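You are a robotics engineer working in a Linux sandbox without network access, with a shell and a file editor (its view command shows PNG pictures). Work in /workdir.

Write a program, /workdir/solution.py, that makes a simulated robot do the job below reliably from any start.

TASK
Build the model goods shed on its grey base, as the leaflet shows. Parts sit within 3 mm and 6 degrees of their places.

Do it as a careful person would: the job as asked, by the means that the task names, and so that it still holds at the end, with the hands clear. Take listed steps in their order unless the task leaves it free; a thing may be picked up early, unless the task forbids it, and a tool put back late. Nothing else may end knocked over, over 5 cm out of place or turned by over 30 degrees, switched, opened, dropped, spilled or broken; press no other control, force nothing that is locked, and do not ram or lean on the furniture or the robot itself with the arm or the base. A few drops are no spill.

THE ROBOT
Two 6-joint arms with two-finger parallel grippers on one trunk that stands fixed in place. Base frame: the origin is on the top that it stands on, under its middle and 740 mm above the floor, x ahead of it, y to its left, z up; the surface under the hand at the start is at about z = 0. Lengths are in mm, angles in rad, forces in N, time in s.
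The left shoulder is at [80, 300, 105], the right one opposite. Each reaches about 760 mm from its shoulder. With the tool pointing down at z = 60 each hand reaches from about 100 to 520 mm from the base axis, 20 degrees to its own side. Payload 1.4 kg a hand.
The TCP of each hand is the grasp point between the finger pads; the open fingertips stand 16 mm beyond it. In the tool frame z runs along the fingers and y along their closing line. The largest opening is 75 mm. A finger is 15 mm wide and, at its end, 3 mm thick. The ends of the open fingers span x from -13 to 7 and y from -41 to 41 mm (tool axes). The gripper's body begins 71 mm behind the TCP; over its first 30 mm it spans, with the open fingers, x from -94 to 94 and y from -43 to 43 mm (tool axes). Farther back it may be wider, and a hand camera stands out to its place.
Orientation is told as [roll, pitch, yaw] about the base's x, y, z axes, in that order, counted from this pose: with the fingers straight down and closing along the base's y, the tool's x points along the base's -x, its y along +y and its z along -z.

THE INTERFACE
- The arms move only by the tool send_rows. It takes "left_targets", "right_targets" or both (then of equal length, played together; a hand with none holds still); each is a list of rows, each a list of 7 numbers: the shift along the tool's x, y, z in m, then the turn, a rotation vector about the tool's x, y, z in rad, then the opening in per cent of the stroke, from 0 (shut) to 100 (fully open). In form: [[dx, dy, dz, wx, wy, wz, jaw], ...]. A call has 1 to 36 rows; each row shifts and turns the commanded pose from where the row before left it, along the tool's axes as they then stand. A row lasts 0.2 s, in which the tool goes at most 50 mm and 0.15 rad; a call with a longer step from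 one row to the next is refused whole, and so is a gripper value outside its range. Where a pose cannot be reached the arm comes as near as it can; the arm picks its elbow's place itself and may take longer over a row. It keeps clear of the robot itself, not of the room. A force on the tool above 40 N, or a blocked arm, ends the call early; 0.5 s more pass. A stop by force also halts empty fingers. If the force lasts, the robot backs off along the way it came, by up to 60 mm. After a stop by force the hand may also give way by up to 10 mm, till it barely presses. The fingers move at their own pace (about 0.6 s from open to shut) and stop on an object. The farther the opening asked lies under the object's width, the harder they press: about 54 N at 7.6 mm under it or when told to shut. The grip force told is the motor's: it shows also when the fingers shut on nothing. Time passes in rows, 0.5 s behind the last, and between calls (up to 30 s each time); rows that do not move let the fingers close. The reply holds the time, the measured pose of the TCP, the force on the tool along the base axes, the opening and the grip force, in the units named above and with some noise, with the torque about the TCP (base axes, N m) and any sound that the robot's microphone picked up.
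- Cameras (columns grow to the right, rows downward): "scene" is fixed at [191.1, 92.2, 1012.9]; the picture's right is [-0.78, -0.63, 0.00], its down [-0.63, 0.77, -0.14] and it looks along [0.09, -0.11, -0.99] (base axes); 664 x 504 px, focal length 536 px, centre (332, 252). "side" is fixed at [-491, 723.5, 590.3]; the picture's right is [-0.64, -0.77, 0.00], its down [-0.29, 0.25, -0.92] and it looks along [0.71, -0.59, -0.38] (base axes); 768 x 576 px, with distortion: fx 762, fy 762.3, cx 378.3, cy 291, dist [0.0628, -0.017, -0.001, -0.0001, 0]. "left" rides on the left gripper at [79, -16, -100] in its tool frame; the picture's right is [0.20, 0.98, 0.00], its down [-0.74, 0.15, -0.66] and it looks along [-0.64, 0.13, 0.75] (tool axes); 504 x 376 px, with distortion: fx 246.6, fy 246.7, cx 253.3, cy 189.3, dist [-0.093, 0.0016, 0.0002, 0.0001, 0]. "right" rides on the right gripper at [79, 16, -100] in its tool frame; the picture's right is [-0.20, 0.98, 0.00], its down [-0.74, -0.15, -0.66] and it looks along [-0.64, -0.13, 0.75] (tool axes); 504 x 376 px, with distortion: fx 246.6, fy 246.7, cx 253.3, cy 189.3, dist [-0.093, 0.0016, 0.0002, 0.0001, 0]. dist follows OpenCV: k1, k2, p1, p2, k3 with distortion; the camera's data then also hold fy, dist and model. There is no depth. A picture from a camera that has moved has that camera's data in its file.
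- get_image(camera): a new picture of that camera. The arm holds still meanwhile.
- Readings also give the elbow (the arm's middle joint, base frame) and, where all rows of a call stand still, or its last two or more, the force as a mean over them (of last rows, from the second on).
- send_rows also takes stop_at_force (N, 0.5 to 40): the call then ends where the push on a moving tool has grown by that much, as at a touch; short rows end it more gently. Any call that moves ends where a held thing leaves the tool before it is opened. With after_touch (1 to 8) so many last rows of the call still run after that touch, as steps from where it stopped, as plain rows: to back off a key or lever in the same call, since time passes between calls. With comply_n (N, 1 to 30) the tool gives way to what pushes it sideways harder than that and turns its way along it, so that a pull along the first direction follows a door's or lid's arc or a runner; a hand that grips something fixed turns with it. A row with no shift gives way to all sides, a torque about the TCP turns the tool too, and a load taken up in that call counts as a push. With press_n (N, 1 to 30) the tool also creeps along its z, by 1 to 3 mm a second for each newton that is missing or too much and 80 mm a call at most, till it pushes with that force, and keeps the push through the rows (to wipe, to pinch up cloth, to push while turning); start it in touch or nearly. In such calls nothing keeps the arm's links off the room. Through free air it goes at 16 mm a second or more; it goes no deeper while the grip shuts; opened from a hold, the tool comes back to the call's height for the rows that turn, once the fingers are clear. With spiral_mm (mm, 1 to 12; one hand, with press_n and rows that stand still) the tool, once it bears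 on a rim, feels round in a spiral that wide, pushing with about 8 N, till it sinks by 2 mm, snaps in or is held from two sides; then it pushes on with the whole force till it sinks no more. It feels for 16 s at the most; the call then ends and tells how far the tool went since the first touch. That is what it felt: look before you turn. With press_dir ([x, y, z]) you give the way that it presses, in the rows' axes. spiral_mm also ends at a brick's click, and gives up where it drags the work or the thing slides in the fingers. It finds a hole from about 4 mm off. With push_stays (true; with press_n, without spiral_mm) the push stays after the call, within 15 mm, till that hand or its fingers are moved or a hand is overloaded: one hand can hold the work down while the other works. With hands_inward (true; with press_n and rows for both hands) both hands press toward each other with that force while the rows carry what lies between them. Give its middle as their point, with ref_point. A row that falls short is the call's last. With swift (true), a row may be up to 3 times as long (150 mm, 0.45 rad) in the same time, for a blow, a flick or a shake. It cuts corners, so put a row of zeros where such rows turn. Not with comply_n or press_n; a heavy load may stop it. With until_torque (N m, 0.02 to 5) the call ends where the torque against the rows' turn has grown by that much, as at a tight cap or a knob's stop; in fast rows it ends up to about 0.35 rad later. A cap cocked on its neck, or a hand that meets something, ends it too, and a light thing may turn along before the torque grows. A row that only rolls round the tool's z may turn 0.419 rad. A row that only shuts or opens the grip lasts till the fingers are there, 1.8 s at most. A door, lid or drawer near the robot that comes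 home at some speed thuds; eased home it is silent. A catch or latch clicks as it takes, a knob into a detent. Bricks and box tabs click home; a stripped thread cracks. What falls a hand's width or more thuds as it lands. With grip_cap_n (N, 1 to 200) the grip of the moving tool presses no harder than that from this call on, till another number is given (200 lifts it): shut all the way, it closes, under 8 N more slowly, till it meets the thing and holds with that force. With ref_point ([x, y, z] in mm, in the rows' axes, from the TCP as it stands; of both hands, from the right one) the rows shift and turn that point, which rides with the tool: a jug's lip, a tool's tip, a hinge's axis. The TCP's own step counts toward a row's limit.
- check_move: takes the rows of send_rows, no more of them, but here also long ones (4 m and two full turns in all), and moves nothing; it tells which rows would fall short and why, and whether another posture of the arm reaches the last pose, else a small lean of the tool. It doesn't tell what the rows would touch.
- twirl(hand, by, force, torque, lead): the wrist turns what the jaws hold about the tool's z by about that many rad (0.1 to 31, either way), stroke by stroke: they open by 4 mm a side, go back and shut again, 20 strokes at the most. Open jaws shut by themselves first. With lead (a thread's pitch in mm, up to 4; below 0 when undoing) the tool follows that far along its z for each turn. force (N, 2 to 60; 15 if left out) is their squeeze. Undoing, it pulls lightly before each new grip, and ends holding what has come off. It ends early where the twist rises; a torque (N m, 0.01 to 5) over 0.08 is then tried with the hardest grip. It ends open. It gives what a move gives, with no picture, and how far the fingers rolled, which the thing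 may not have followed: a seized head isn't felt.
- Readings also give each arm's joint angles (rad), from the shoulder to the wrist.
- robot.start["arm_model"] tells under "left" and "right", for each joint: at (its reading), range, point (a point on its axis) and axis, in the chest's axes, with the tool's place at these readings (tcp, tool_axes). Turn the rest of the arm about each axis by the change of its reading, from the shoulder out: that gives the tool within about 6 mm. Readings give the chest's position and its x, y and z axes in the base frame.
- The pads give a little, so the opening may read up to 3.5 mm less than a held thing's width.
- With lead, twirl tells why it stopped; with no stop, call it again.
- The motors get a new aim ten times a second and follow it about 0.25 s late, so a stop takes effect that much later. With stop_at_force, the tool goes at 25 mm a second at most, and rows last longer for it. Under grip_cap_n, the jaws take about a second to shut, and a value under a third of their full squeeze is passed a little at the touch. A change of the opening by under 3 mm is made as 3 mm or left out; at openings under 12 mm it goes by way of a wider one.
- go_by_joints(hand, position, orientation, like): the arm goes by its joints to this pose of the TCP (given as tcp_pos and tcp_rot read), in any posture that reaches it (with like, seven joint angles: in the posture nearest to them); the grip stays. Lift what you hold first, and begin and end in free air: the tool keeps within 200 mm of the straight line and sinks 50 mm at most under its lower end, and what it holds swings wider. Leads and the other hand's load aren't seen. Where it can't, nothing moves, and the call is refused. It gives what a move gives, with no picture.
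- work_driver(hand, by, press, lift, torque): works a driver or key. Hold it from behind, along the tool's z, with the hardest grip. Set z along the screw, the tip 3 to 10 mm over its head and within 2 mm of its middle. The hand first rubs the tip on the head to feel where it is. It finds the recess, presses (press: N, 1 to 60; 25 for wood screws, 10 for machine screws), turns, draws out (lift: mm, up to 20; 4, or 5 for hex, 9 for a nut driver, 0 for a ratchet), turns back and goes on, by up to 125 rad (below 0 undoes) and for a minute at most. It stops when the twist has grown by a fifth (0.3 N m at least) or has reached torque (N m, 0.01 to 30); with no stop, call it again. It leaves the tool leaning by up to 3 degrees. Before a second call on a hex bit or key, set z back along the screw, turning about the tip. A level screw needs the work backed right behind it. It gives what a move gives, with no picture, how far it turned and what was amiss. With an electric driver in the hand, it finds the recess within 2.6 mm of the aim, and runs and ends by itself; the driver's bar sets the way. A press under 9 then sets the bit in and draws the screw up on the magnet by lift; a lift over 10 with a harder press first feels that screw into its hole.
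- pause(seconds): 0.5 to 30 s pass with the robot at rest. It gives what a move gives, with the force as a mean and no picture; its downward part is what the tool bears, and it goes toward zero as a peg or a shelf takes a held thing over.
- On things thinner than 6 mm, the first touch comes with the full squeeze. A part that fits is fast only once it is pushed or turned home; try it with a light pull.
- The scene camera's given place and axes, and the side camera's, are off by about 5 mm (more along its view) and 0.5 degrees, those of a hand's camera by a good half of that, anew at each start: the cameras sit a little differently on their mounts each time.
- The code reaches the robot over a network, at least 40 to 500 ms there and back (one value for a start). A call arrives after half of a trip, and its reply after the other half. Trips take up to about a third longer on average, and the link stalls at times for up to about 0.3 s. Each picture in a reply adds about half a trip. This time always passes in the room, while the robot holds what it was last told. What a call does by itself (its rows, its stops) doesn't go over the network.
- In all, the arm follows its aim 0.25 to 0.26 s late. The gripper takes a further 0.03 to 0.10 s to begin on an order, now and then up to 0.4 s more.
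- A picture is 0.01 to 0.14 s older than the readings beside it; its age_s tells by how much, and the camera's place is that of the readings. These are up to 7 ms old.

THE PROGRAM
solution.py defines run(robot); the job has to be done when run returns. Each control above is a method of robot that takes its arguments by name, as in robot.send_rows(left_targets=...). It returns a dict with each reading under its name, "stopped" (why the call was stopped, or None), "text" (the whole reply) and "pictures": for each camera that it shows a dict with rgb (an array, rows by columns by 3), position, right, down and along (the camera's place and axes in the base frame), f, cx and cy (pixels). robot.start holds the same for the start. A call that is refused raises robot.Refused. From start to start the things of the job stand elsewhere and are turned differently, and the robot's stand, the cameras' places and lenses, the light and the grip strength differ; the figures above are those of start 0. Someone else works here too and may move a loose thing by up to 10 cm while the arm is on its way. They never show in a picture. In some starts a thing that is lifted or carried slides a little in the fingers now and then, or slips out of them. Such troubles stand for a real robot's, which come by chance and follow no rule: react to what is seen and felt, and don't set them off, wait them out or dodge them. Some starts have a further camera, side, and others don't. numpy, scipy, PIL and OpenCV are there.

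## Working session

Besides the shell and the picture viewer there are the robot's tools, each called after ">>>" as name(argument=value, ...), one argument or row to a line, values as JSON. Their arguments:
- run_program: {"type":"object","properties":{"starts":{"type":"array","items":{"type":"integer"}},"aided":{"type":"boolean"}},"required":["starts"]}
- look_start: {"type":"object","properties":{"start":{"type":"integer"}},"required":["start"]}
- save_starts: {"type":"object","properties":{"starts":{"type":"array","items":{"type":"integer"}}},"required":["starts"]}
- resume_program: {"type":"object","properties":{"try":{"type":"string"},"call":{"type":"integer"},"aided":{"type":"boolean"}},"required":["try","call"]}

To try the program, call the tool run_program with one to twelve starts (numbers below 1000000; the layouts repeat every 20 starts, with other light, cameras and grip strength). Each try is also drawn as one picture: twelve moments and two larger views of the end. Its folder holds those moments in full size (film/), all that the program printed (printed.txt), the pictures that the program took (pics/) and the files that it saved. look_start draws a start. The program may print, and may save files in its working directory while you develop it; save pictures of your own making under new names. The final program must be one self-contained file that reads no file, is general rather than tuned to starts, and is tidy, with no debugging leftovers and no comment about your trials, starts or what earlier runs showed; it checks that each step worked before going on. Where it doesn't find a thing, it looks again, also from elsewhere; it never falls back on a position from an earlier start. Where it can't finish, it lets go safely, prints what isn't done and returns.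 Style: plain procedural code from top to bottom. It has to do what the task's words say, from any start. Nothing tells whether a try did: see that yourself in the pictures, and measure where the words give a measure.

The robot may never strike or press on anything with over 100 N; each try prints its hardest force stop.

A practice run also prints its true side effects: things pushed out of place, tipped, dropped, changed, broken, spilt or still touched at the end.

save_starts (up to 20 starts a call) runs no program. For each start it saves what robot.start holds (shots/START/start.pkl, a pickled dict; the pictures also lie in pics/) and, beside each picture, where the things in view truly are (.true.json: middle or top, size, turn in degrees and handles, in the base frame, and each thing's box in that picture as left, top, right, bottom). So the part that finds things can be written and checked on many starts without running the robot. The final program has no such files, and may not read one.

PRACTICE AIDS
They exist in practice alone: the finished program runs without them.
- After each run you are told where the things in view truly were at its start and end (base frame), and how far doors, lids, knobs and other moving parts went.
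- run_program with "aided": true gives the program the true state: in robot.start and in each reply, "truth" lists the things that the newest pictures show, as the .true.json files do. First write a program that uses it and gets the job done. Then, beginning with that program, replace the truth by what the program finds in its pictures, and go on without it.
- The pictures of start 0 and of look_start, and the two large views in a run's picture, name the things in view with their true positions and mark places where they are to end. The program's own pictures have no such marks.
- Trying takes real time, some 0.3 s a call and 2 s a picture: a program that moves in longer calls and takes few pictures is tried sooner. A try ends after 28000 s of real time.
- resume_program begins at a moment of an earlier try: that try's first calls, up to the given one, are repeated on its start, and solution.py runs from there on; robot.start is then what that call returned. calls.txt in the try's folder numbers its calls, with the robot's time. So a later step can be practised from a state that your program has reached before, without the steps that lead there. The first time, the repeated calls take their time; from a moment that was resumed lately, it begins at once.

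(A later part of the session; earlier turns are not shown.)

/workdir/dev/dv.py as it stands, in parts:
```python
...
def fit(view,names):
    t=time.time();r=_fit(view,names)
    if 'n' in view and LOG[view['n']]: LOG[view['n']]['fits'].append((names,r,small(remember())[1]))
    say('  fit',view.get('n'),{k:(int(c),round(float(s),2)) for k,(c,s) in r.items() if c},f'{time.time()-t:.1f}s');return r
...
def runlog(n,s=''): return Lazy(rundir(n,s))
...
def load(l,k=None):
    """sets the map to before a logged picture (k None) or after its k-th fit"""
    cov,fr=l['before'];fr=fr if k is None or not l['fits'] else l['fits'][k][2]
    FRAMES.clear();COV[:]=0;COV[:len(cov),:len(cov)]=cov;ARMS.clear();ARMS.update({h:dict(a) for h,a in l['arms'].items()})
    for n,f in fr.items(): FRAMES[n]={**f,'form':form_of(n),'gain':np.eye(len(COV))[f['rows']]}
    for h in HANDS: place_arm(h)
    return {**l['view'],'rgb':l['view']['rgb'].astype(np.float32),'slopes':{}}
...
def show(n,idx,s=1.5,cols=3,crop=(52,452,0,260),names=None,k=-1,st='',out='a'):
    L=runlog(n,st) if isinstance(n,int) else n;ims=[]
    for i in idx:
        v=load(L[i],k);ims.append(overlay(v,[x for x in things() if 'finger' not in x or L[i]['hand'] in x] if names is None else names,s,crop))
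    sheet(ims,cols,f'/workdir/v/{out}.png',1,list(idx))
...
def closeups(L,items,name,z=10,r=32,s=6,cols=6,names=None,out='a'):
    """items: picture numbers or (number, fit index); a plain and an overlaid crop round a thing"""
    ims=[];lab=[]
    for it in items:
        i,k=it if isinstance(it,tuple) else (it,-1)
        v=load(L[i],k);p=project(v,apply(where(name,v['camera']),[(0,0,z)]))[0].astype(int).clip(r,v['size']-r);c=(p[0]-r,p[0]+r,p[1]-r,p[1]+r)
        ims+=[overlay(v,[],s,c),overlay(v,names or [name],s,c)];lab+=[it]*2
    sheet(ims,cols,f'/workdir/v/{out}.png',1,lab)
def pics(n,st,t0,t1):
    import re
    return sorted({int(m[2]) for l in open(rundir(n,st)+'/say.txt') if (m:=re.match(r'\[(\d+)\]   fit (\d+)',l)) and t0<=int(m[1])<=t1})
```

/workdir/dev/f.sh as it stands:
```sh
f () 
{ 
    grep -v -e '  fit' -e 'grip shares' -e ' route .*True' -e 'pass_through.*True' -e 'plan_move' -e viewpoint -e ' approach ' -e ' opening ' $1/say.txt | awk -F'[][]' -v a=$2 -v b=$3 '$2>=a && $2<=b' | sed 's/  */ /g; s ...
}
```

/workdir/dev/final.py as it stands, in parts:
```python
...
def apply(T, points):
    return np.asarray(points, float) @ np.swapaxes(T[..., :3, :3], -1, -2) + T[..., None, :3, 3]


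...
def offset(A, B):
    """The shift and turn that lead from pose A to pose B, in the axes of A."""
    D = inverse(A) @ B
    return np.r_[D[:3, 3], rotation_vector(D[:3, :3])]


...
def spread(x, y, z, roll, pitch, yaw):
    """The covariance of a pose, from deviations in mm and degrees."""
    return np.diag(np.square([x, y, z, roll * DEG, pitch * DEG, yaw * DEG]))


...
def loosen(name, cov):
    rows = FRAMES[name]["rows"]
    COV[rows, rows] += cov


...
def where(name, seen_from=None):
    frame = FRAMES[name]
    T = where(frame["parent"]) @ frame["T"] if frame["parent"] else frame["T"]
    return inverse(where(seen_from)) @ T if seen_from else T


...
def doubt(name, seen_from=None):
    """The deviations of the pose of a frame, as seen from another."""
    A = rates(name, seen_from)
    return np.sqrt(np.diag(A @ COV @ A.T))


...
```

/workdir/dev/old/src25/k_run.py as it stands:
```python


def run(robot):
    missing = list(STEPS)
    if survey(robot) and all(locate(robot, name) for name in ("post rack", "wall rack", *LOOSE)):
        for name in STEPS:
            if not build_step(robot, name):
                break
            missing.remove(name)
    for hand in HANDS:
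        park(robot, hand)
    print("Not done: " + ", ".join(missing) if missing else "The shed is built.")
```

View /workdir/v/a.png

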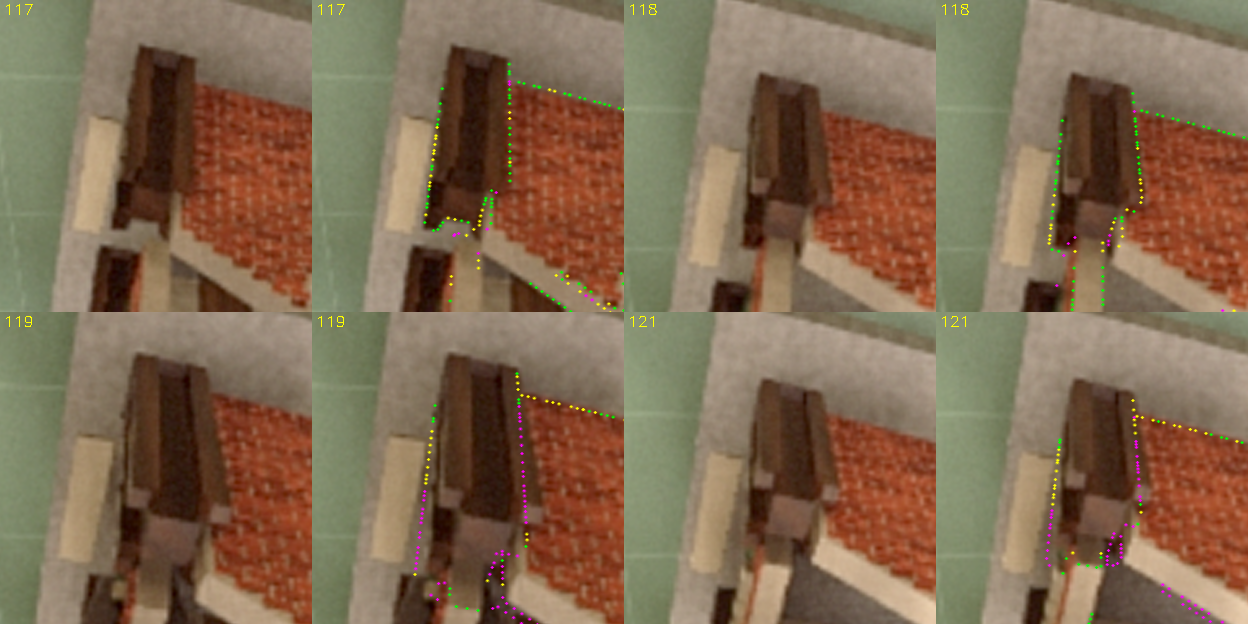

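```bash
cd /workdir/dev; cat > t18.py <<'E'
from dv import *
import dv
dv.say=lambda *a:None
L=runlog(30,'2010');ii=pics(30,'2010',1420,1600)
for i in ii:
    v=load(L[i],-1);a=offset(STEPS['beam'][1],where('beam','base'));held=ARMS[L[i]['hand']]['held']
    loosen('beam',spread(3,.5,.5,.3,.3,.5));names=['beam','base','gable 1','gable 2','partition']
    for n in names[2:]: loosen(n,spread(.3,.5,.2,1.5,.2,.3))
    r=fit(v,names);r=fit(v,names)
    if r['beam'][0]: print(i,held,a[0].round(1),'cam',where(v['camera'],'base')[:3,3].round(),'| free',offset(STEPS['beam'][1],where('beam','base'))[0].round(1),doubt('beam','base')[0].round(2),'tops',np.array([apply(where(n,'base'),[(0,0,85)])[0,0]-STEPS[n][1][0,3] for n in names[2:]]).round(1),*[f'{c}/{s:.1f}' for c,s in (r['beam'],r['base'])])
show(L,[186,187,188,194,213,214],s=1.3,cols=3,crop=(60,440,0,300),names=['roof','base','beam'])
E
OMP_NUM_THREADS=1 python t18.py; . ./f.sh; f ../runs/030_start2010 1640 1900 | grep -e STEP -e seated -e carry -e lowered | grep -v beam | cut -c1-120
```

```text
167 beam -0.0 cam [-94. -14. 186.] | free -0.8 2.08 tops [ 0.1  0.2 -0.1] 97/0.3 26/0.7
168 None -0.7 cam [-94. -13. 209.] | free -0.9 2.3 tops [0.1 0.4 0. ] 109/0.6 42/1.0
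178 roof -2.3 cam [133. -14. 254.] | free -1.2 0.61 tops [ 0.1 -0.3  0.1] 26/0.3 73/0.8
179 roof -2.4 cam [134. -15. 230.] | free -3.1 0.6 tops [0.1 0.1 0.1] 15/0.3 84/1.0
180 roof -2.4 cam [134. -15. 216.] | free -0.9 0.67 tops [0.1 0.2 0.1] 9/0.3 90/1.0
[1644] seated? vent True [-0.36 0.52 0.3 0.1 0.01 -0.24] [1.02 0.56 1.03 1.12 0.79 1.24]
[1648] STEP barrel right 0.29 tilt -10 [ 2.17 2.58 26.92] 21.4 0.78 base [ 85. -36. 12.2] 0
[1668] carry barrel [ 89. 120. 119. 48.] -2
[1689] lowered, by readings [ 0.44 -0.19 1.51 -0.18 -0.15 -0.11] 1.6 [0. 0.] 0
[1699] seated? barrel False [ 0.76 0.02 1.4 -0.23 -0.22 -0.01] [1.86 2.12 2. 3.69 3.18 1.28]
[1793] STEP barrel right 0.18 tilt -33 [ 2.79 -4.83 30.46] 21.4 0.68 base [ 85. -36. 12.2] 0
[1818] carry barrel [ 96. 133. 100. 48.] 0
[1834] lowered, by readings [-0.05 0.06 -2.61 -0.06 0.11 -0.23] -2.6 [0. 0.] 0
[1845] seated? barrel True [ 0.47 -1.79 -2.4 0.1 0.18 -0.11] [0.65 0.88 1.35 1.53 1.24 1.52]
[1856] seated? post 5 True [ 0.37 -0.18 0.37 0.1 0.04 0.08] [0.96 0.63 0.09 0.07 0.08 0.89]
[1858] STEP pot right 0.42 tilt 20 [-2.89 -1.05 27.46] 13.3 0.61 chimney [ 0. 0. 36.] 0
[1886] carry pot [ 58. 58. 190. 190.] 0
```

View /workdir/v/a.png

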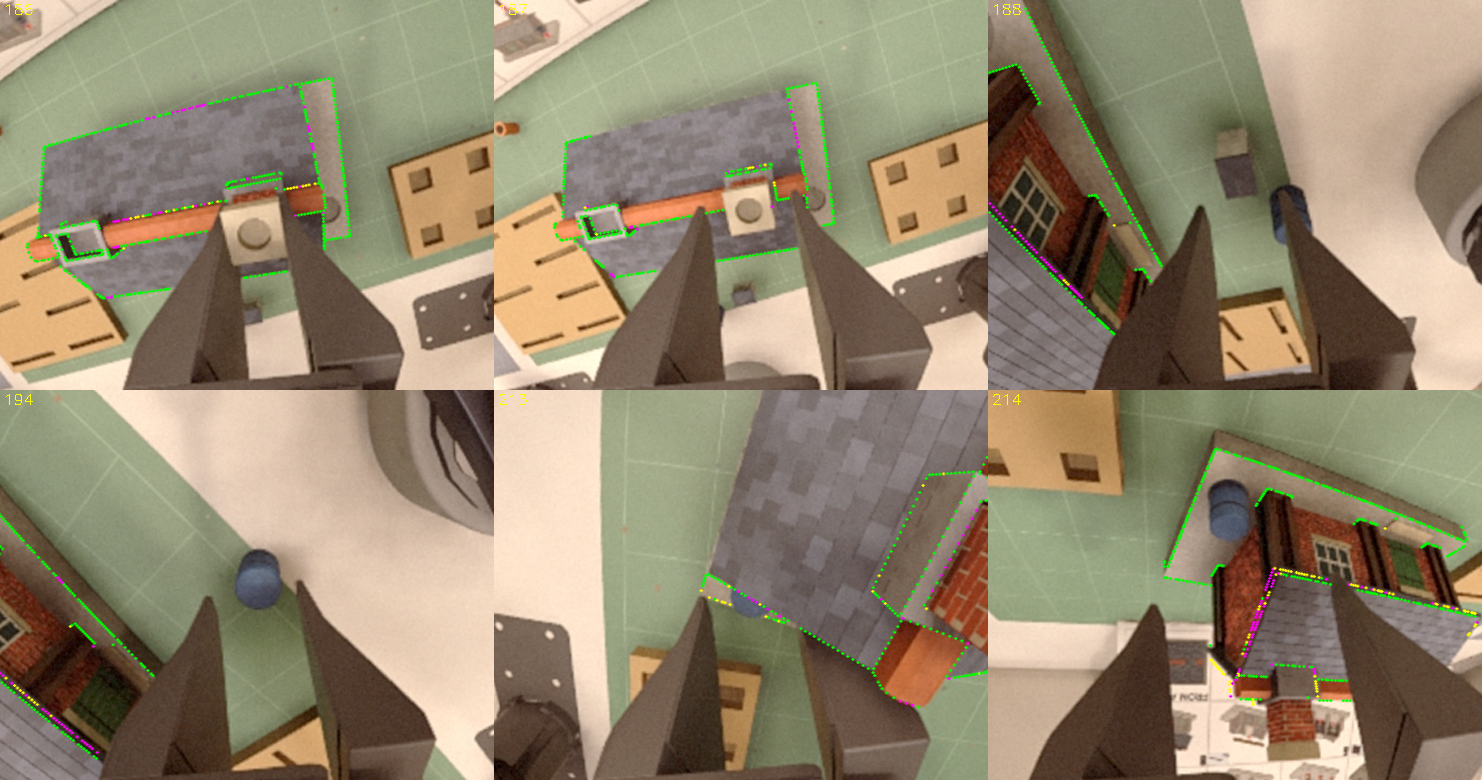

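```bash
cd /workdir/dev; . ./f.sh; f ../runs/030_start2010 1690 1794 | cut -c1-150 | head -30; grep -c 'NOTE slid' ../runs/028*/say.txt | tr '\n' ' ' | sed 's/..\/runs\/028_start//g; s/\/say.txt//g'; cat > t18.py <<'E'
from dv import *
L=runlog(30,'2010');ii=pics(30,'2010',160,186);print(ii)
closeups(L,[(ii[0],0),(ii[0],-1),(ii[1],0),(ii[1],-1)],'post 1',z=25,r=50,s=3.1,cols=4)
E
OMP_NUM_THREADS=1 python t18.py;  f ../runs/030_start2010 140 200 | cut -c1-150
```

```text
[1690] seen True [ 0.47 -0.11 1.51 -0.21 -0.18 0.01] 1.6 [1.6 1.9 1.58] grip [-2.4 -0.01 4.63 0.01 0.18 -0. ]
[1690] TAPS barrel 1
[1690] insert right barrel base -> True 24.0s
[1699] share barrel 0.0
[1699] spot barrel -> False 0.0s
[1699] seated? barrel False [ 0.76 0.02 1.4 -0.23 -0.22 -0.01] [1.86 2.12 2. 3.69 3.18 1.28]
[1710] share barrel 0.3
[1710] spot barrel -> False 0.1s
[1716] share barrel 0.44
[1716] spot barrel -> False 0.1s
[1716] inspect barrel -> False 17.3s
[1740] found barrel [(0.7, array([ 212., -137., 27.]), array([ 0.28, -0.88, 0.38])), (0.67, array([ 224., -159., 24.]), array([-0.37, 0.59, 0.72])), (
[1751] found barrel [(1.56, array([ 205., -143., 27.]), array([ 0.86, -0.42, 0.28])), (1.5, array([ 232., -153., 34.]), array([-0.94, 0.26, -0.24])), 
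[1760] found barrel [(1.48, array([ 216., -148., 19.]), array([ 0.14, -0.03, 0.99])), (1.41, array([ 232., -148., 39.]), array([-0.93, -0.03, -0.37]))
[1760] judged [ 216.07 -147.67 18.78] [ 0.14 -0.03 0.99] [0.5 0.24] [0.54 0.32]
[1760] judged [ 232.29 -148.32 38.73] [-0.93 -0.03 -0.37] [0.49 0. ] [0.47 0.09]
[1761] judged [ 220.8 -147.74 48.59] [-0.11 0.04 -0.99] [0.41 0.53] [0.4 0.45]
[1761] judged [ 205.96 -147.98 33.39] [ 0.98 -0.06 -0.18] [0.44 0.17] [0.43 0.25]
[1761] judged [ 215.33 -147.45 13.43] [0.01 0. 1. ] [0.32 0.08] [0.27 0.14]
[1775] found barrel [(1.06, array([ 216., -149., 18.]), array([ 0.06, -0.04, 1. ])), (0.97, array([ 221., -149., 49.]), array([-0.24, -0.02, -0.97])),
[1775] judged [ 216.4 -149.13 18.46] [ 0.06 -0.04 1. ] [0.41 0.24 0.68] [0.48 0.3 0.64]
[1775] judged [ 221.22 -148.69 49.04] [-0.24 -0.02 -0.97] [0.28 0.29 0.61] [0.36 0.23 0.52]
[1775] judged [ 204.18 -145.73 26.82] [ 0.91 -0.23 0.35] [0.29 0.1 0.41] [0.32 0.18 0.38]
[1776] judged [ 234.32 -156.74 25.73] [-0.77 0.4 0.49] [0.12 0.06 0.1 ] [0.19 0.16 0.17]
[1776] judged [ 215.33 -147.45 13.43] [0.01 0. 1. ] [0.29 0.2 0.13] [0.19 0.2 0.14]
[1789] found barrel [(0.72, array([ 215., -148., 21.]), array([ 0.23, -0.24, 0.95])), (0.71, array([ 224., -155., 48.]), array([-0.27, 0.31, -0.91])),
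[1789] judged [ 214.94 -147.75 20.69] [ 0.23 -0.24 0.95] [0.69 0.86 0.58] [0.63 0.79 0.54]
[1790] judged [ 224.45 -155.39 48.46] [-0.27 0.31 -0.91] [0.57 0.88 0.6 ] [0.58 0.76 0.59]
[1790] judged [ 238.12 -145.52 26.46] [-0.86 -0.23 0.45] [0.1 0.3 0.18] [0.17 0.32 0.21]
[1790] judged [ 208.07 -139.13 27.26] [ 0.65 -0.66 0.37] [0.15 0.45 0.04] [0.15 0.52 0.12]
2000:8 2001:0 2002:3 2003:6 2004:7 2005:1 2006:1 2007:0 2008:5 2009:2 [13, 14, 15, 16]
[149] grip [ 0.1 0. 0.36 -0. -0.25 0.01] [0.74 0.15 0.72 0.3 0.34 0.4 ]
[154] take right post 1 -> True 28.0s
[155] carry post 1 [99. 99. 48. 48.] -5
[163] NOTE slid [0.65 0.72 0.57 0.48] [-0.59 -0.04 2.84 -0.03 -0.6 -0.08]
[163] seen True [ 2.13 5.33 35.73 0.87 -1.07 -0.1 ] 36.0 [0.22 0.59 1. ] grip [-0.78 -0.04 3.48 0.02 -1. -0.06]
[168] NOTE slid [0.72 0.78 0.78] [-2.75 -0.01 3.99 -0.03 3.68 0.04]
[169] seen True [-0.02 -0.34 12.43 -3.6 -0.11 -0.04] 12.9 [0.17 0.58 1.16] grip [-3.6 -0.04 7.43 -0.01 2.66 -0.01]
[174] lowered, by readings [-0.55 -0.05 7.04 0.12 0.18 0.09] 7.1 [0. 0.] 0
[176] seen True [-0.53 -0.47 8.45 0.12 0.28 0.1 ] 8.5 [0.18 0.6 1.07] grip [-3.25 -0.05 6.86 -0.02 2.54 0.01]
[185] NOTE slid [0.69 0.73 0.64 0.43] [ 1.78 0.01 -2.42 0.02 -2.28 -0.01]
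[186] seen True [-0.71 0.14 21.31 2.35 0.08 0.05] 21.6 [0.17 0.93 1.26] grip [-1.58 -0.04 4.36 -0. 0.26 0. ]
[191] lowered, by readings [0.11 0.16 5.48 0.04 0.04 0.1 ] 5.5 [0.21 0.19] 0
[193] seen True [0.09 0.57 5.37 0.09 0.06 0.06] 5.4 [0.18 0.82 1.17] grip [-1.51 -0.04 4.28 0. 0.2 -0.02]
[196] lowered, by readings [-0.1 0.29 -1.15 -0.08 0.18 -0.17] -1.1 [0.21 0.19] 0
[199] seen True [ 0.21 0.16 -0.83 -0. 0.19 -0. ] -0.8 [0.18 0.81 1.11] grip [-1.31 -0.03 4.05 0. 0.13 -0.05]
[199] TAPS post 1 2
[199] insert right post 1 base -> True 44.8s
```

View /workdir/v/a.png

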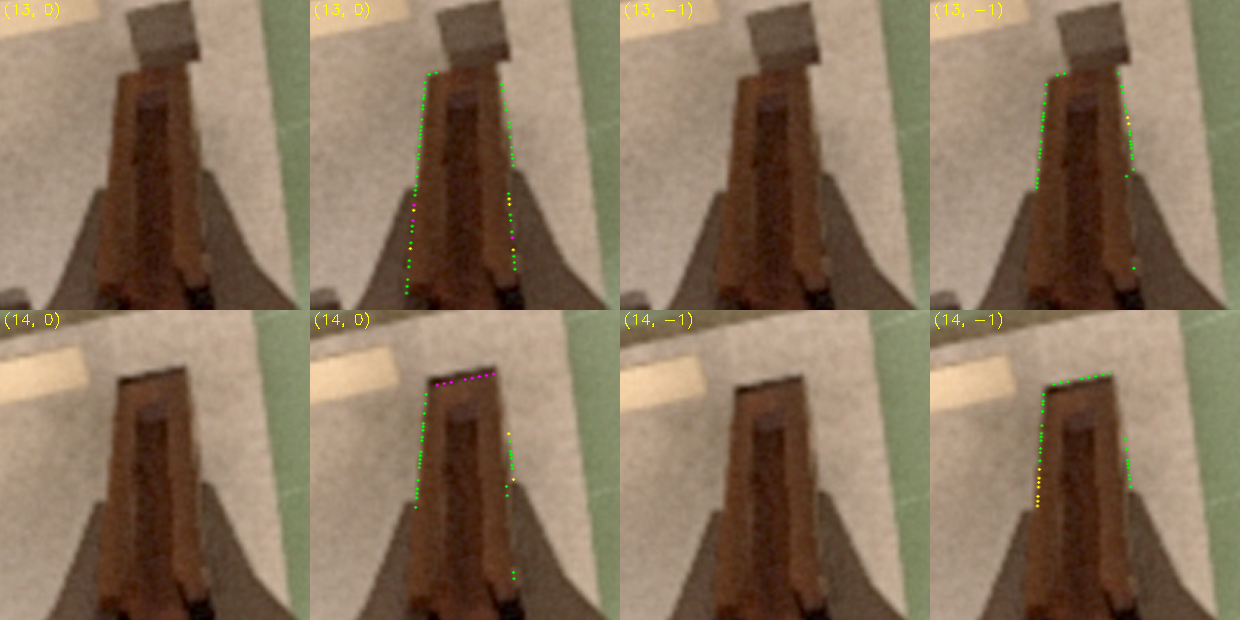

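```bash
cd /workdir/dev; wc -l src/*.py; cat src/a_math.py src/c_parts.py
```

```text
   85 src/a_math.py
  127 src/b_shapes.py
  112 src/c_parts.py
  103 src/d_map.py
  253 src/e_vision.py
  216 src/f_arms.py
  145 src/g_plan.py
  110 src/h_find.py
   99 src/h_gone.py
  254 src/h_look.py
  148 src/i_grasp.py
  265 src/j_build.py
   16 src/k_run.py
 1933 total
"""Builds the model goods shed as its leaflet shows. Lengths are in mm, angles in rad.

The fixed camera finds the parts. The hand cameras then fit solid models of the parts to the
edges in their pictures, which tells where the hand, the held part and its seat truly are.
"""
import itertools

import cv2
import numpy as np
from scipy.spatial import ConvexHull
from scipy.spatial.transform import Rotation

DEG = np.pi / 180
RANDOM = np.random.default_rng(1)


# ---------------------------------------------------------------- poses

def rotation(vector):
    return cv2.Rodrigues(np.asarray(vector, float))[0]


def rotation_vector(R):
    return Rotation.from_matrix(R).as_rotvec()


def pose(R, p=(0, 0, 0)):
    T = np.zeros(np.shape(R)[:-2] + (4, 4))
    T[..., :3, :3], T[..., :3, 3], T[..., 3, 3] = R, p, 1
    return T


def turn(axis, angles):
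    """The poses that are turned by these angles about the axis "x", "y" or "z"."""
    i, j = {"x": (1, 2), "y": (2, 0), "z": (0, 1)}[axis]
    T = np.zeros(np.shape(angles) + (4, 4)) + np.eye(4)
    T[..., i, i] = T[..., j, j] = np.cos(angles)
    T[..., j, i], T[..., i, j] = np.sin(angles), -np.sin(angles)
    return T


def at(x=0.0, y=0.0, z=0.0, yaw=0.0):
    T = turn("z", yaw)
    T[..., 0, 3], T[..., 1, 3], T[..., 2, 3] = x, y, z
    return T


def inverse(T):
    return np.linalg.inv(T)


def apply(T, points):
    return np.asarray(points, float) @ np.swapaxes(T[..., :3, :3], -1, -2) + T[..., None, :3, 3]


def nudge(six):
    """The pose of a shift and a turn."""
    return pose(rotation(six[3:]), six[:3])


def offset(A, B):
    """The shift and turn that lead from pose A to pose B, in the axes of A."""
    D = inverse(A) @ B
    return np.r_[D[:3, 3], rotation_vector(D[:3, :3])]


def yaw_of(T):
    return np.arctan2(T[1, 0] - T[0, 1], T[0, 0] + T[1, 1])


def lean_of(T):
    return np.arccos(np.clip(T[2, 2], -1, 1))


def spread(x, y, z, roll, pitch, yaw):
    """The covariance of a pose, from deviations in mm and degrees."""
    return np.diag(np.square([x, y, z, roll * DEG, pitch * DEG, yaw * DEG]))


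def length(v):
    return np.linalg.norm(v, axis=-1)


def unit(v):
    return v / np.maximum(length(v), 1e-9)[..., None]


# ---------------------------------------------------------------- the kit

FINGER_SECTIONS = [(13.7, 7, -4, -0.3, 2.5), (0.2, 7.5, -15.8, -0.5, 4.5), (-13.5, 7.5, -27.9, 0.3, 7),
                   (-57.7, 7.6, -68.0, 3.2, 25.0), (-62.0, 7.6, -90.0, 3.2, 25.0)]  # z, front, back, inside, outside
SOCKETS = [(x, y) for x in (-78, -10, 58) for y in (-40, 40)]
RACK_HOLES = [(x, y) for x in (25, -25) for y in (48, 0, -48)]
RACK_SLOTS = {"door": (-69, -48), "window 1": (-23, -48), "window 2": (23, -48), "plain": (69, -48),
              "partition": (-69, 42), "gable 1": (0, 42), "gable 2": (69, 42)}
RACKED = {**{f"post {number}": ("post rack", at(*hole, 4)) for number, hole in enumerate(RACK_HOLES, 1)},
          **{name: ("wall rack", at(*slot, 4, np.pi / 2)) for name, slot in RACK_SLOTS.items()}}
LOOSE = ("base", "roof", "beam", "chimney", "barrel", "vent", "pot")
DECK = 18.0


def finger(side):
    solids = [solid([(x, side * y, z) for z, *xy in pair for x in xy[:2] for y in xy[2:]], "finger")
              for pair in zip(FINGER_SECTIONS, FINGER_SECTIONS[1:])]
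    return shape(solids + [box((-90, 9), sorted((-60 * side, 25 * side)), (-100, -60), "finger")], above=-45)


def oblongs(middles, x_size, y_size):
    return [(x - x_size / 2, x + x_size / 2, y - y_size / 2, y + y_size / 2) for x, y in middles]


def base():
    slab = pierced((-101.9, 101.9), (-61.9, 61.9), (0, DECK), oblongs(SOCKETS, 16.7, 16.7), 5, "stone")
    step = box((-63.9, -24.2), (-57.9, -48.7), (DECK, 20), "step")
    return shape([*slab, step], [block(204, 124, (0, DECK), "stone")], above=1)


def wall_rack():
    slots = list(RACK_SLOTS.values())
    return shape(pierced((-81.9, 81.9), (-85, 85), (0, 13.7), oblongs(slots[:4], 7.6, 61.1) + oblongs(slots[4:], 7.6, 73.3), 4, "rack"))


def post():
    ribs = [(3.5, 14), (3.5, 70), (5, 74.5)]
    solids = [block(16, 16, (0, 14), "post"), stack([(8.6, 8.6, 14), (8.6, 8.6, 70), (7.8, 7.8, 74.5)], "post")]
    return shape(solids + [solid([(a * x, b * y, z) for w, z in ribs for x in (w, 8) for y in (w, 8)], "post")
                           for a in (-1, 1) for b in (-1, 1)])


def panel(*joinery):
    return shape([block(58.8, 5.5, (0, 61), "cream"), block(55.9, 5.6, (0, 59.2), "brick"), *joinery])


def notched(half, eaves, peak, notch, floor, thickness, paint):
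    """The solids of a gable-shaped plate with a notch in its peak."""
    wall = [(side * x, z) for x, z in ((half, 0), (half, eaves), (notch, floor)) for side in (-1, 1)]
    horns = [[(side * half, eaves), (side * notch, peak), (side * notch, eaves)] for side in (-1, 1)]
    return [plate(outline, thickness, paint) for outline in (wall, *horns)]


def gable(thickness, *facing):
    hull = plate([(side * x, z) for x, z in ((35.5, 0), (35.5, 71.3), (5.5, 92.2)) for side in (-1, 1)], 6, "cream")
    return shape([*notched(35.4, 71.2, 92.2, 5.5, 80, thickness, "cream"), *facing], [hull])


def roof():
    slopes = [solid([(x, a * y, z) for x in (-82, 82) for y, z in ((56.2, 4.2), (54, 0), (0, 43.1), (0, 39.7))], "slate") for a in (-1, 1)]
    ridge = [prism(xs, ((6, 39.1), (6, 47.8), (3.2, 50.3)), "ridge") for xs in ((-82, -62), (-36, 36), (62, 82))]
    collars = [part for x, dx, dy in ((-47, 14.9, 10.9), (50, 13.9, 13.9))
               for part in pierced((x - dx, x + dx), (-dy, dy), (34, 52.1), oblongs([(x, 0)], 2 * dx - 6.7, 2 * dy - 6.7), 43.2, "lead", "lead")]
    hulls = [prism((-82, 82), ((56, 0), (56, 3), (0, 42)), "slate"), block(164, 12, (38, 50), "ridge")]
    return shape(slopes + ridge + collars, hulls + [box((x - 14, x + 14), (-14, 14), (34, 52), "lead") for x in (-49, 49)])


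def leaflet():
    def patch(ys, heights, proud, paint):
        return solid(apply(turn("y", 30 * DEG), list(itertools.product((-proud, 1), ys, heights))), paint)

    sketches = [patch((y - 30, y + 30), (h - 18, h + 18), 0.1, "print") for y in (-150, -50, 50, 150) for h in (38, 125, 213)]
    return shape([patch((-211, 211), (0, 303), 0, "paper"), patch((-196, -106), (18, 72), 0.2, "ink"),
                  patch((-85, -10), (22, 72), 0.2, "ink"), *sketches],
                 [plate([(-6, 0), (146, 266), (250, 0)], 434, "paper")], pitch=50.0)


FINGERS = {side: finger(side) for side in (-1, 1)}
FORMS = {
    "mat": shape([block(326, 640, (0.4, 0.7), "mat")], pitch=4.0),
    "leaflet": leaflet(),
    "base": base(),
    "post rack": shape(pierced((-41.9, 41.9), (-67.8, 67.8), (0, 13.7), oblongs(RACK_HOLES, 18.1, 18.1), 4, "rack")),
    "wall rack": wall_rack(),
    "post": post(),
    "plain": panel(),
    "window": panel(block(26.3, 5.9, (25.2, 49.7), "pane"), block(29, 9.7, (22.7, 25.2), "cream")),
    "door": panel(block(30.1, 6.4, (0, 42.5), "green"), block(33.9, 11.4, (42.5, 47), "cream")),
    "gable": gable(5.5, *notched(34, 70.1, 89.7, 5.7, 76.7, 5.6, "brick")),
    "partition": gable(5.85),
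    "beam": shape([prism((-76, 76), ((5, 0), (5, 11.4), (0, 15)), "beam")]),
    "roof": roof(),
    "chimney": shape([stack([(17.9, 17.9, 0), (19.8, 19.8, 1), (19.8, 19.8, 8.9)], "cream"), block(19.8, 19.8, (8.9, 32.8), "brick"),
                      block(21.8, 21.8, (32.8, 41.7), "cream"), drum(6.4, (41.7, 41.75), "flue")]),
    "vent": shape([stack([(19.6, 11.9, 0), (22, 14.3, 1.2), (22, 14.3, 24.5)], "zinc"), {**block(18.3, 14.4, (10.3, 21.1), "pane"), "edges": []},
                   stack([(25.4, 16.9, 24.5), (11, 0, 31)], "lid")]),
    "barrel": shape([drum(10.7, (0, 29.8), "blue", 1.0)]),
    "pot": shape([drum(6.05, (0, 20), "clay", 1.5), drum(6.7, (20, 22), "clay"), {**drum(4.2, (22, 22.05), "soot"), "edges": []}]),
}
# In how many ways each kind of thing looks the same when it is turned about its upright axis, if not in two.
WAYS = {"post": 4, "chimney": 4, "barrel": 36, "pot": 18, "roof": 1, "base": 1, "wall rack": 1}


def kind_of(name):
    return name.rstrip(" 0123456789")


def symmetries(name):
    ways = WAYS.get(kind_of(name), 2)
    return turn("z", np.arange(ways) * 2 * np.pi / ways)
```

```bash
cd /workdir/dev; cat src/j_build.py src/k_run.py
```

```text
# ---------------------------------------------------------------- taking and setting parts

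GRIP_FORCE = 50.0
CLOSING = spread(0.2, 3.0, 0.2, 3.0, 0.2, 3.0)
BUMPED = spread(0.5, 0.5, 0.02, 0.01, 0.01, 0.3)
PRESSED = spread(1.0, 1.0, 1.5, 0.4, 0.4, 0.2)
RELEASED = spread(0.7, 0.7, 1.0, 1.2, 1.2, 1.2)
# How far off a part may be along its x and y and still enter its seat, if it is not a wall.
PLAY = {"post": (0.5, 0.5), "beam": (9.0, 0.6), "roof": (9.0, 3.0), "chimney": (0.7, 0.7), "vent": (0.6, 0.5),
        "barrel": (0.6, 0.6), "pot": (0.9, 0.9)}
SLIDING = ("beam", "roof")  # nothing centres these along the shed
# Ways into a seat, as the height over the rim, the shift and the lean in degrees. A wall dips one
# corner into its groove and is pushed over to that side, so that the other corner clears its post.
STRAIGHT = [(height, 0, 0) for height in (5, 4, 1.5, -1, -4, -6.5, -9)]
CORNER_FIRST = [(5, -2, 8), (3, -2, 8), (0, -2, 8), (-3, -2, 8), (-6, -2, 8), (-6, -2, 8), (-6, 0, 8), (-6, 2.2, 8),
                (-6, 2.2, 8), (-9, 2.2, 7), (-11, 1.5, 4), (-13, 0.3, 0)]


def holds(hand):
    return ARMS[hand]["held"] is not None


def rise(robot, hand, height):
    """Lifts the hand straight up by this much, or as far as the joints allow."""
    path = line(hand, where(hand), at(z=height) @ where(hand))
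    return follow(robot, hand, path[np.cumprod(room_in_joints(hand, path) > -0.01).astype(bool)], free=False)


def relax(robot, hand):
    """Takes the push off the arm without moving it."""
    arm = ARMS[hand]
    arm["side"] = np.zeros(6)
    send_aims(robot, hand, [arm["read"] + arm["bias"]], 1)


def approach(robot, hand, name, grasp, height, within):
    """Brings the open hand to this height over its grasp, looking and correcting till it is about that near."""
    for patience in (1.0, 1.2, 1.7, 2.3, 3.0):
        goal = at(z=height) @ where(name) @ grasp
        say("  approach", round(height), six(offset(where(hand), goal)), six(doubt(name, hand)))
        if length(goal[:3, 3] - where(hand)[:3, 3]) < within * patience:
            return True
        moved = go_straight(robot, hand, goal)
        if not (look(robot, hand, name if height else None) and moved) or where(hand)[2, 3] > goal[2, 3] + 12:
            break
    return False


def take(robot, hand, name, grasp, width):
    """Picks a part up. True if the fingers have closed on it."""
    arm, grip, lift = ARMS[hand], hand + " grip", headroom(name, where(name), grasp)
    arm.update(jaw=width + JAW_ROOM, width=width)
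    if not (travel(robot, hand, joints_at(hand, at(z=lift) @ where(name) @ grasp)) and look(robot, hand, name)
            and approach(robot, hand, name, grasp, lift, 3.5)):
        return False
    lying, tight = lean_of(where(name)) > 45 * DEG, width + JAW_ROOM > STROKE
    near = (not tight or approach(robot, hand, name, grasp, 10, 1.2)) and approach(robot, hand, name, grasp, 0, 1.5)
    if near:
        if lying:
            go_straight(robot, hand, at(z=-2.5) @ where(name) @ grasp, free=False)
        relax(robot, hand)
        set_jaws(robot, hand, 0, grip_cap_n=GRIP_FORCE)
        send_aims(robot, hand, [], 4)
    say("  opening", arm["opening"], width)
    if not (near and width - 4 < arm["opening"] < width + 2):
        set_jaws(robot, hand, width + JAW_ROOM)
        rise(robot, hand, lift)
        FRAMES[name]["sure"] = False
        return False
    if FRAMES[name]["parent"]:
        loosen(FRAMES[name]["parent"], BUMPED)
    put(grip, grasp, np.zeros((6, 6)), name)
    hang(grip, hand)
    put(name, inverse(grasp), np.zeros((6, 6)), grip)
    loosen(grip, CLOSING)
    settle(grip, np.eye(4), (30, 0.15, 30, 0.3, 30, 0.4), hand)
    say("  grip", six(offset(np.eye(4), FRAMES[grip]["T"])), six(doubt(grip, hand)))
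    arm["held"] = name
    rise(robot, hand, max(30, 100 - where(name)[2, 3]))
    return True


def insert(robot, hand, name, support, seat, entry):
    """Brings the held part down into its seat; where it meets the rim, lifts it and aims where
    the seat is likeliest to be after all. True if it has gone in."""
    form, slides = FRAMES[name]["form"], support and name in SLIDING

    def joints(path, side, aside=(0, 0)):
        """The joint angles along a path of the part's lower corner on this side."""
        heights, shifts, leans = np.array(path, float).T
        corner = side * form["high"][0]
        part = at(corner + side * shifts + aside[0], aside[1], yaw=0 * shifts) @ turn("y", side * leans * DEG) @ at(x=-corner)
        above = at(z=np.maximum(entry + heights, -4), yaw=0 * heights)
        return joints_at(hand, above @ pose_of((support, seat)) @ part @ inverse(where(name, hand)))

    def height():
        return (apply(where(name), form["outline"]) - apply(pose_of((support, seat)), form["outline"]))[:, 2].max()

    def watch():
        seen = holds(hand) and look(robot, hand, support, may_hide=True)
        say("  seen", seen, six(offset(seat, where(name, support))), round(height(), 1), doubt(name, support)[:3], "grip", six(offset(np.eye(4), FRAMES[hand + " grip"]["T"])))
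        return seen

    def lower(path):
        """Returns how high the part has stopped, by the readings or the picture, whichever says higher; None if unseen."""
        follow(robot, hand, path, free=False)
        say("  lowered, by readings", six(offset(seat, where(name, support))), round(height(), 1), aim, side)
        felt = height()
        loosen(hand, PRESSED)
        for thing in lineage(support):
            loosen(thing, BUMPED)
        seen = watch()
        loosen(hand, PRESSED)
        return max(felt, height()) if seen else None

    near = 1 if where(hand + " camera", name)[0, 3] > 0 else -1
    sides = (near, -near, 0) if support and name in RACK_SLOTS else (0,)
    side = max(sides, key=lambda side: min(room_in_joints(hand, joints(CORNER_FIRST, side)).min(), 0.02))
    path = CORNER_FIRST if side else STRAIGHT
    hovers = joints([(gap, *path[0][1:]) for gap in (30, 20, 10)], side)
    if not (holds(hand) and travel(robot, hand, hovers[np.minimum(room_in_joints(hand, hovers), 0.02).argmax()]) and watch()):
        return False
    entered, play = max(entry / 2, entry - 4.5), PLAY.get(kind_of(name), (2.0, 1.0) if side else (0.6, 2.0))
    aims = np.array(list(itertools.product(np.linspace(-2, 2, 17), repeat=2)))
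    hits = np.exp(-np.square((aims[:, None] - aims) / np.hypot(play, 0.5)).sum(2))
    chances, drift = (1 + np.square(aims / 0.9).sum(1)) ** -2, np.zeros(2)
    for attempt in range(10):
        aim = aims[(hits @ chances).argmax()] - drift
        follow(robot, hand, np.linspace(ARMS[hand]["q"], joints(path, side, aim)[0], 5)[1:])
        stop = lower(joints(path, side, aim)[1:]) if watch() else None
        for _ in range(2):
            if stop is not None and 3 < stop < entered:
                heights = np.linspace(height() - entry, -4 - entry, int(abs(height()) / 6) + 2)[1:]
                stop = lower(joints([(z, 0, 0) for z in heights], 0, aim))
        if stop is None or attempt and height() > entry + 9:
            say("NOTE unseen or blocked", name, attempt + 1, stop)
            return False
        landed = offset(seat, where(name, support))[:2]
        if (stop < 3.5 and abs(landed[0]) < 1 + 0.2 * attempt) if slides else stop < entry / 2:
            say("TAPS", name, attempt + 1)
            return True
        drift = np.clip(drift + 0.4 * (landed - aim - drift), -2.5, 2.5)
        chances *= 1 - 0.8 * (stop > entered) * np.exp(-np.square((aims - landed) / play).sum(1))
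        loosen(hand + " grip", 2 * CREEP)
        rise(robot, hand, entry + 12 - height())
    return False


def let_go(robot, hand, support):
    """Opens the fingers, leaves the part on this support, lifts the hand off it and looks at it.
    A finger that lies under the part is drawn out first."""
    arm = ARMS[hand]
    name = arm["held"]
    relax(robot, hand)
    hang(name, support)
    loosen(name, RELEASED)
    arm["held"] = None
    set_jaws(robot, hand, arm["width"] + JAW_ROOM)
    if abs(where(hand)[2, 1]) > 0.5:
        go_straight(robot, hand, where(hand) @ at(z=-40), free=False)
    rise(robot, hand, headroom(name, where(name), where(hand, name)))
    look(robot, hand, name)


def deliver(robot, hand, place):
    """Sets the held part into this place and lets it go; where that fails, lifts it clear again."""
    name = ARMS[hand]["held"]
    if insert(robot, hand, name, *place):
        let_go(robot, hand, place[0])
    elif holds(hand):
        SETBACKS[hand].append(pose_of(place) @ where(hand, name))
        rise(robot, hand, max(place[2] + 10 + pose_of(place)[2, 3] - where(name)[2, 3], 5))


def set_aside(robot, hand):
    """Puts down what the hand holds, in a spare place or else on whatever is below it."""
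    for _ in range(4):
        if holds(hand):
            say("NOTE aside", ARMS[hand]["held"])
            deliver(robot, hand, spare_place(hand, ARMS[hand]["held"]))
    if holds(hand):
        path = line(hand, where(hand), at(z=-300) @ where(hand), 3.0)
        free = clearance(hand, path, [ARMS[hand]["width"]], obstacles(hand), load_of(hand)) > 0
        follow(robot, hand, path[np.cumprod(free).astype(bool)], free=False)
        let_go(robot, hand, None)


def move_part(robot, name, goal):
    """Makes one move of a part toward its goal. One that does not go in is put down for a new grasp."""
    move = plan_move(name, goal)
    if not move:
        return
    hand, grasp, width, place = move
    tool = where(name) @ grasp
    if take(robot, hand, name, grasp, width):
        deliver(robot, hand, place)
        set_aside(robot, hand)
    else:
        SETBACKS[hand].append(tool)


# ---------------------------------------------------------------- the job

# The leaflet's steps: each part with what it sits on, its seat there, and how far above the seat it enters.
STEPS = {
    **{f"post {number}": ("base", at(x, y, 5), 13) for number, (x, y) in enumerate(SOCKETS, 1)},
    "partition": ("base", at(-10, 0, DECK, np.pi / 2), 61.5),
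    "gable 1": ("base", at(-78, 0, DECK, np.pi / 2), 61.5),
    "gable 2": ("base", at(58, 0, DECK, np.pi / 2), 61.5),
    "plain": ("base", at(-44, 40, DECK), 61.5),
    "window 1": ("base", at(24, 40, DECK), 61.5),
    "door": ("base", at(-44, -40, DECK), 61.5),
    "window 2": ("base", at(24, -40, DECK), 61.5),
    "beam": ("base", at(-10, 0, 98), 12),
    "roof": ("base", at(-10, 0, 75), 12),
    "chimney": ("roof", at(50, 0, 43.2), 9),
    "vent": ("roof", at(-47, 0, 43.2), 9),
    "barrel": ("base", at(85, -36, 12.2), 5.8),
    "pot": ("chimney", at(0, 0, 36), 5.7),
}


def nearest_seat(name):
    support, seat, _ = STEPS[name]
    return min(seat @ symmetries(name), key=lambda T: length(offset(T, where(name, support))[3:]))


def seated(name):
    """Whether the part has been seen in its seat."""
    miss = offset(nearest_seat(name), where(name, STEPS[name][0]))
    return (FRAMES[name]["sure"] and name in things() and length(miss[:2]) < 2.3 and -5 < miss[2] < 3.2
            and length(miss[3:5]) < 4 * DEG and (abs(miss[5]) < 4.5 * DEG or len(symmetries(name)) > 4))


def build_step(robot, name):
    """Sets one part, in several moves if need be. True if it has been seen in its seat."""
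    support = STEPS[name][0]
    for _ in range(12):
        if not all(FRAMES[thing]["sure"] or locate(robot, thing) for thing in ("base", name)):
            break
        if not seated(name):
            move_part(robot, name, STEPS[name])
        say("  seated?", name, FRAMES[name]["sure"], six(offset(nearest_seat(name), where(name, support))), six(doubt(name, support)))
        if seated(name):
            hang(name, support)
            along, about = 5 if name in SLIDING else 0.5, 1.5 if len(symmetries(name)) < 5 else 30
            settle(name, nearest_seat(name), (along, 0.5, 0.4, 0.4, 0.4, about), support)
            return True
    return False


def build(robot, done):
    """Works through the leaflet, noting the steps that are done. After each step, it goes back to
    any earlier part that no longer shows in its seat."""
    for name in STEPS:
        checkpoint(robot, name, done)
        if not (name in done or build_step(robot, name)):
            return
        done.add(name)
        for earlier in STEPS:
            if earlier in done and not seated(earlier): say("NOTE recheck", earlier, FRAMES[earlier]["sure"], six(offset(nearest_seat(earlier), where(earlier, STEPS[earlier][0]))))
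            if earlier in done and not seated(earlier) and not build_step(robot, earlier):
                done.remove(earlier)


def run(robot):
    done = set()
    try:
        if survey(robot):
            for name in ("post rack", "wall rack", *LOOSE):
                locate(robot, name)
            build(robot, done)
    except robot.Refused as refusal:
        print("The robot refused a move:", refusal)
    for hand in HANDS:
        set_aside(robot, hand)
        park(robot, hand)
    missing = [name for name in STEPS if name not in done]
    print("Not done: " + ", ".join(missing) if missing else "The shed is built.")
```

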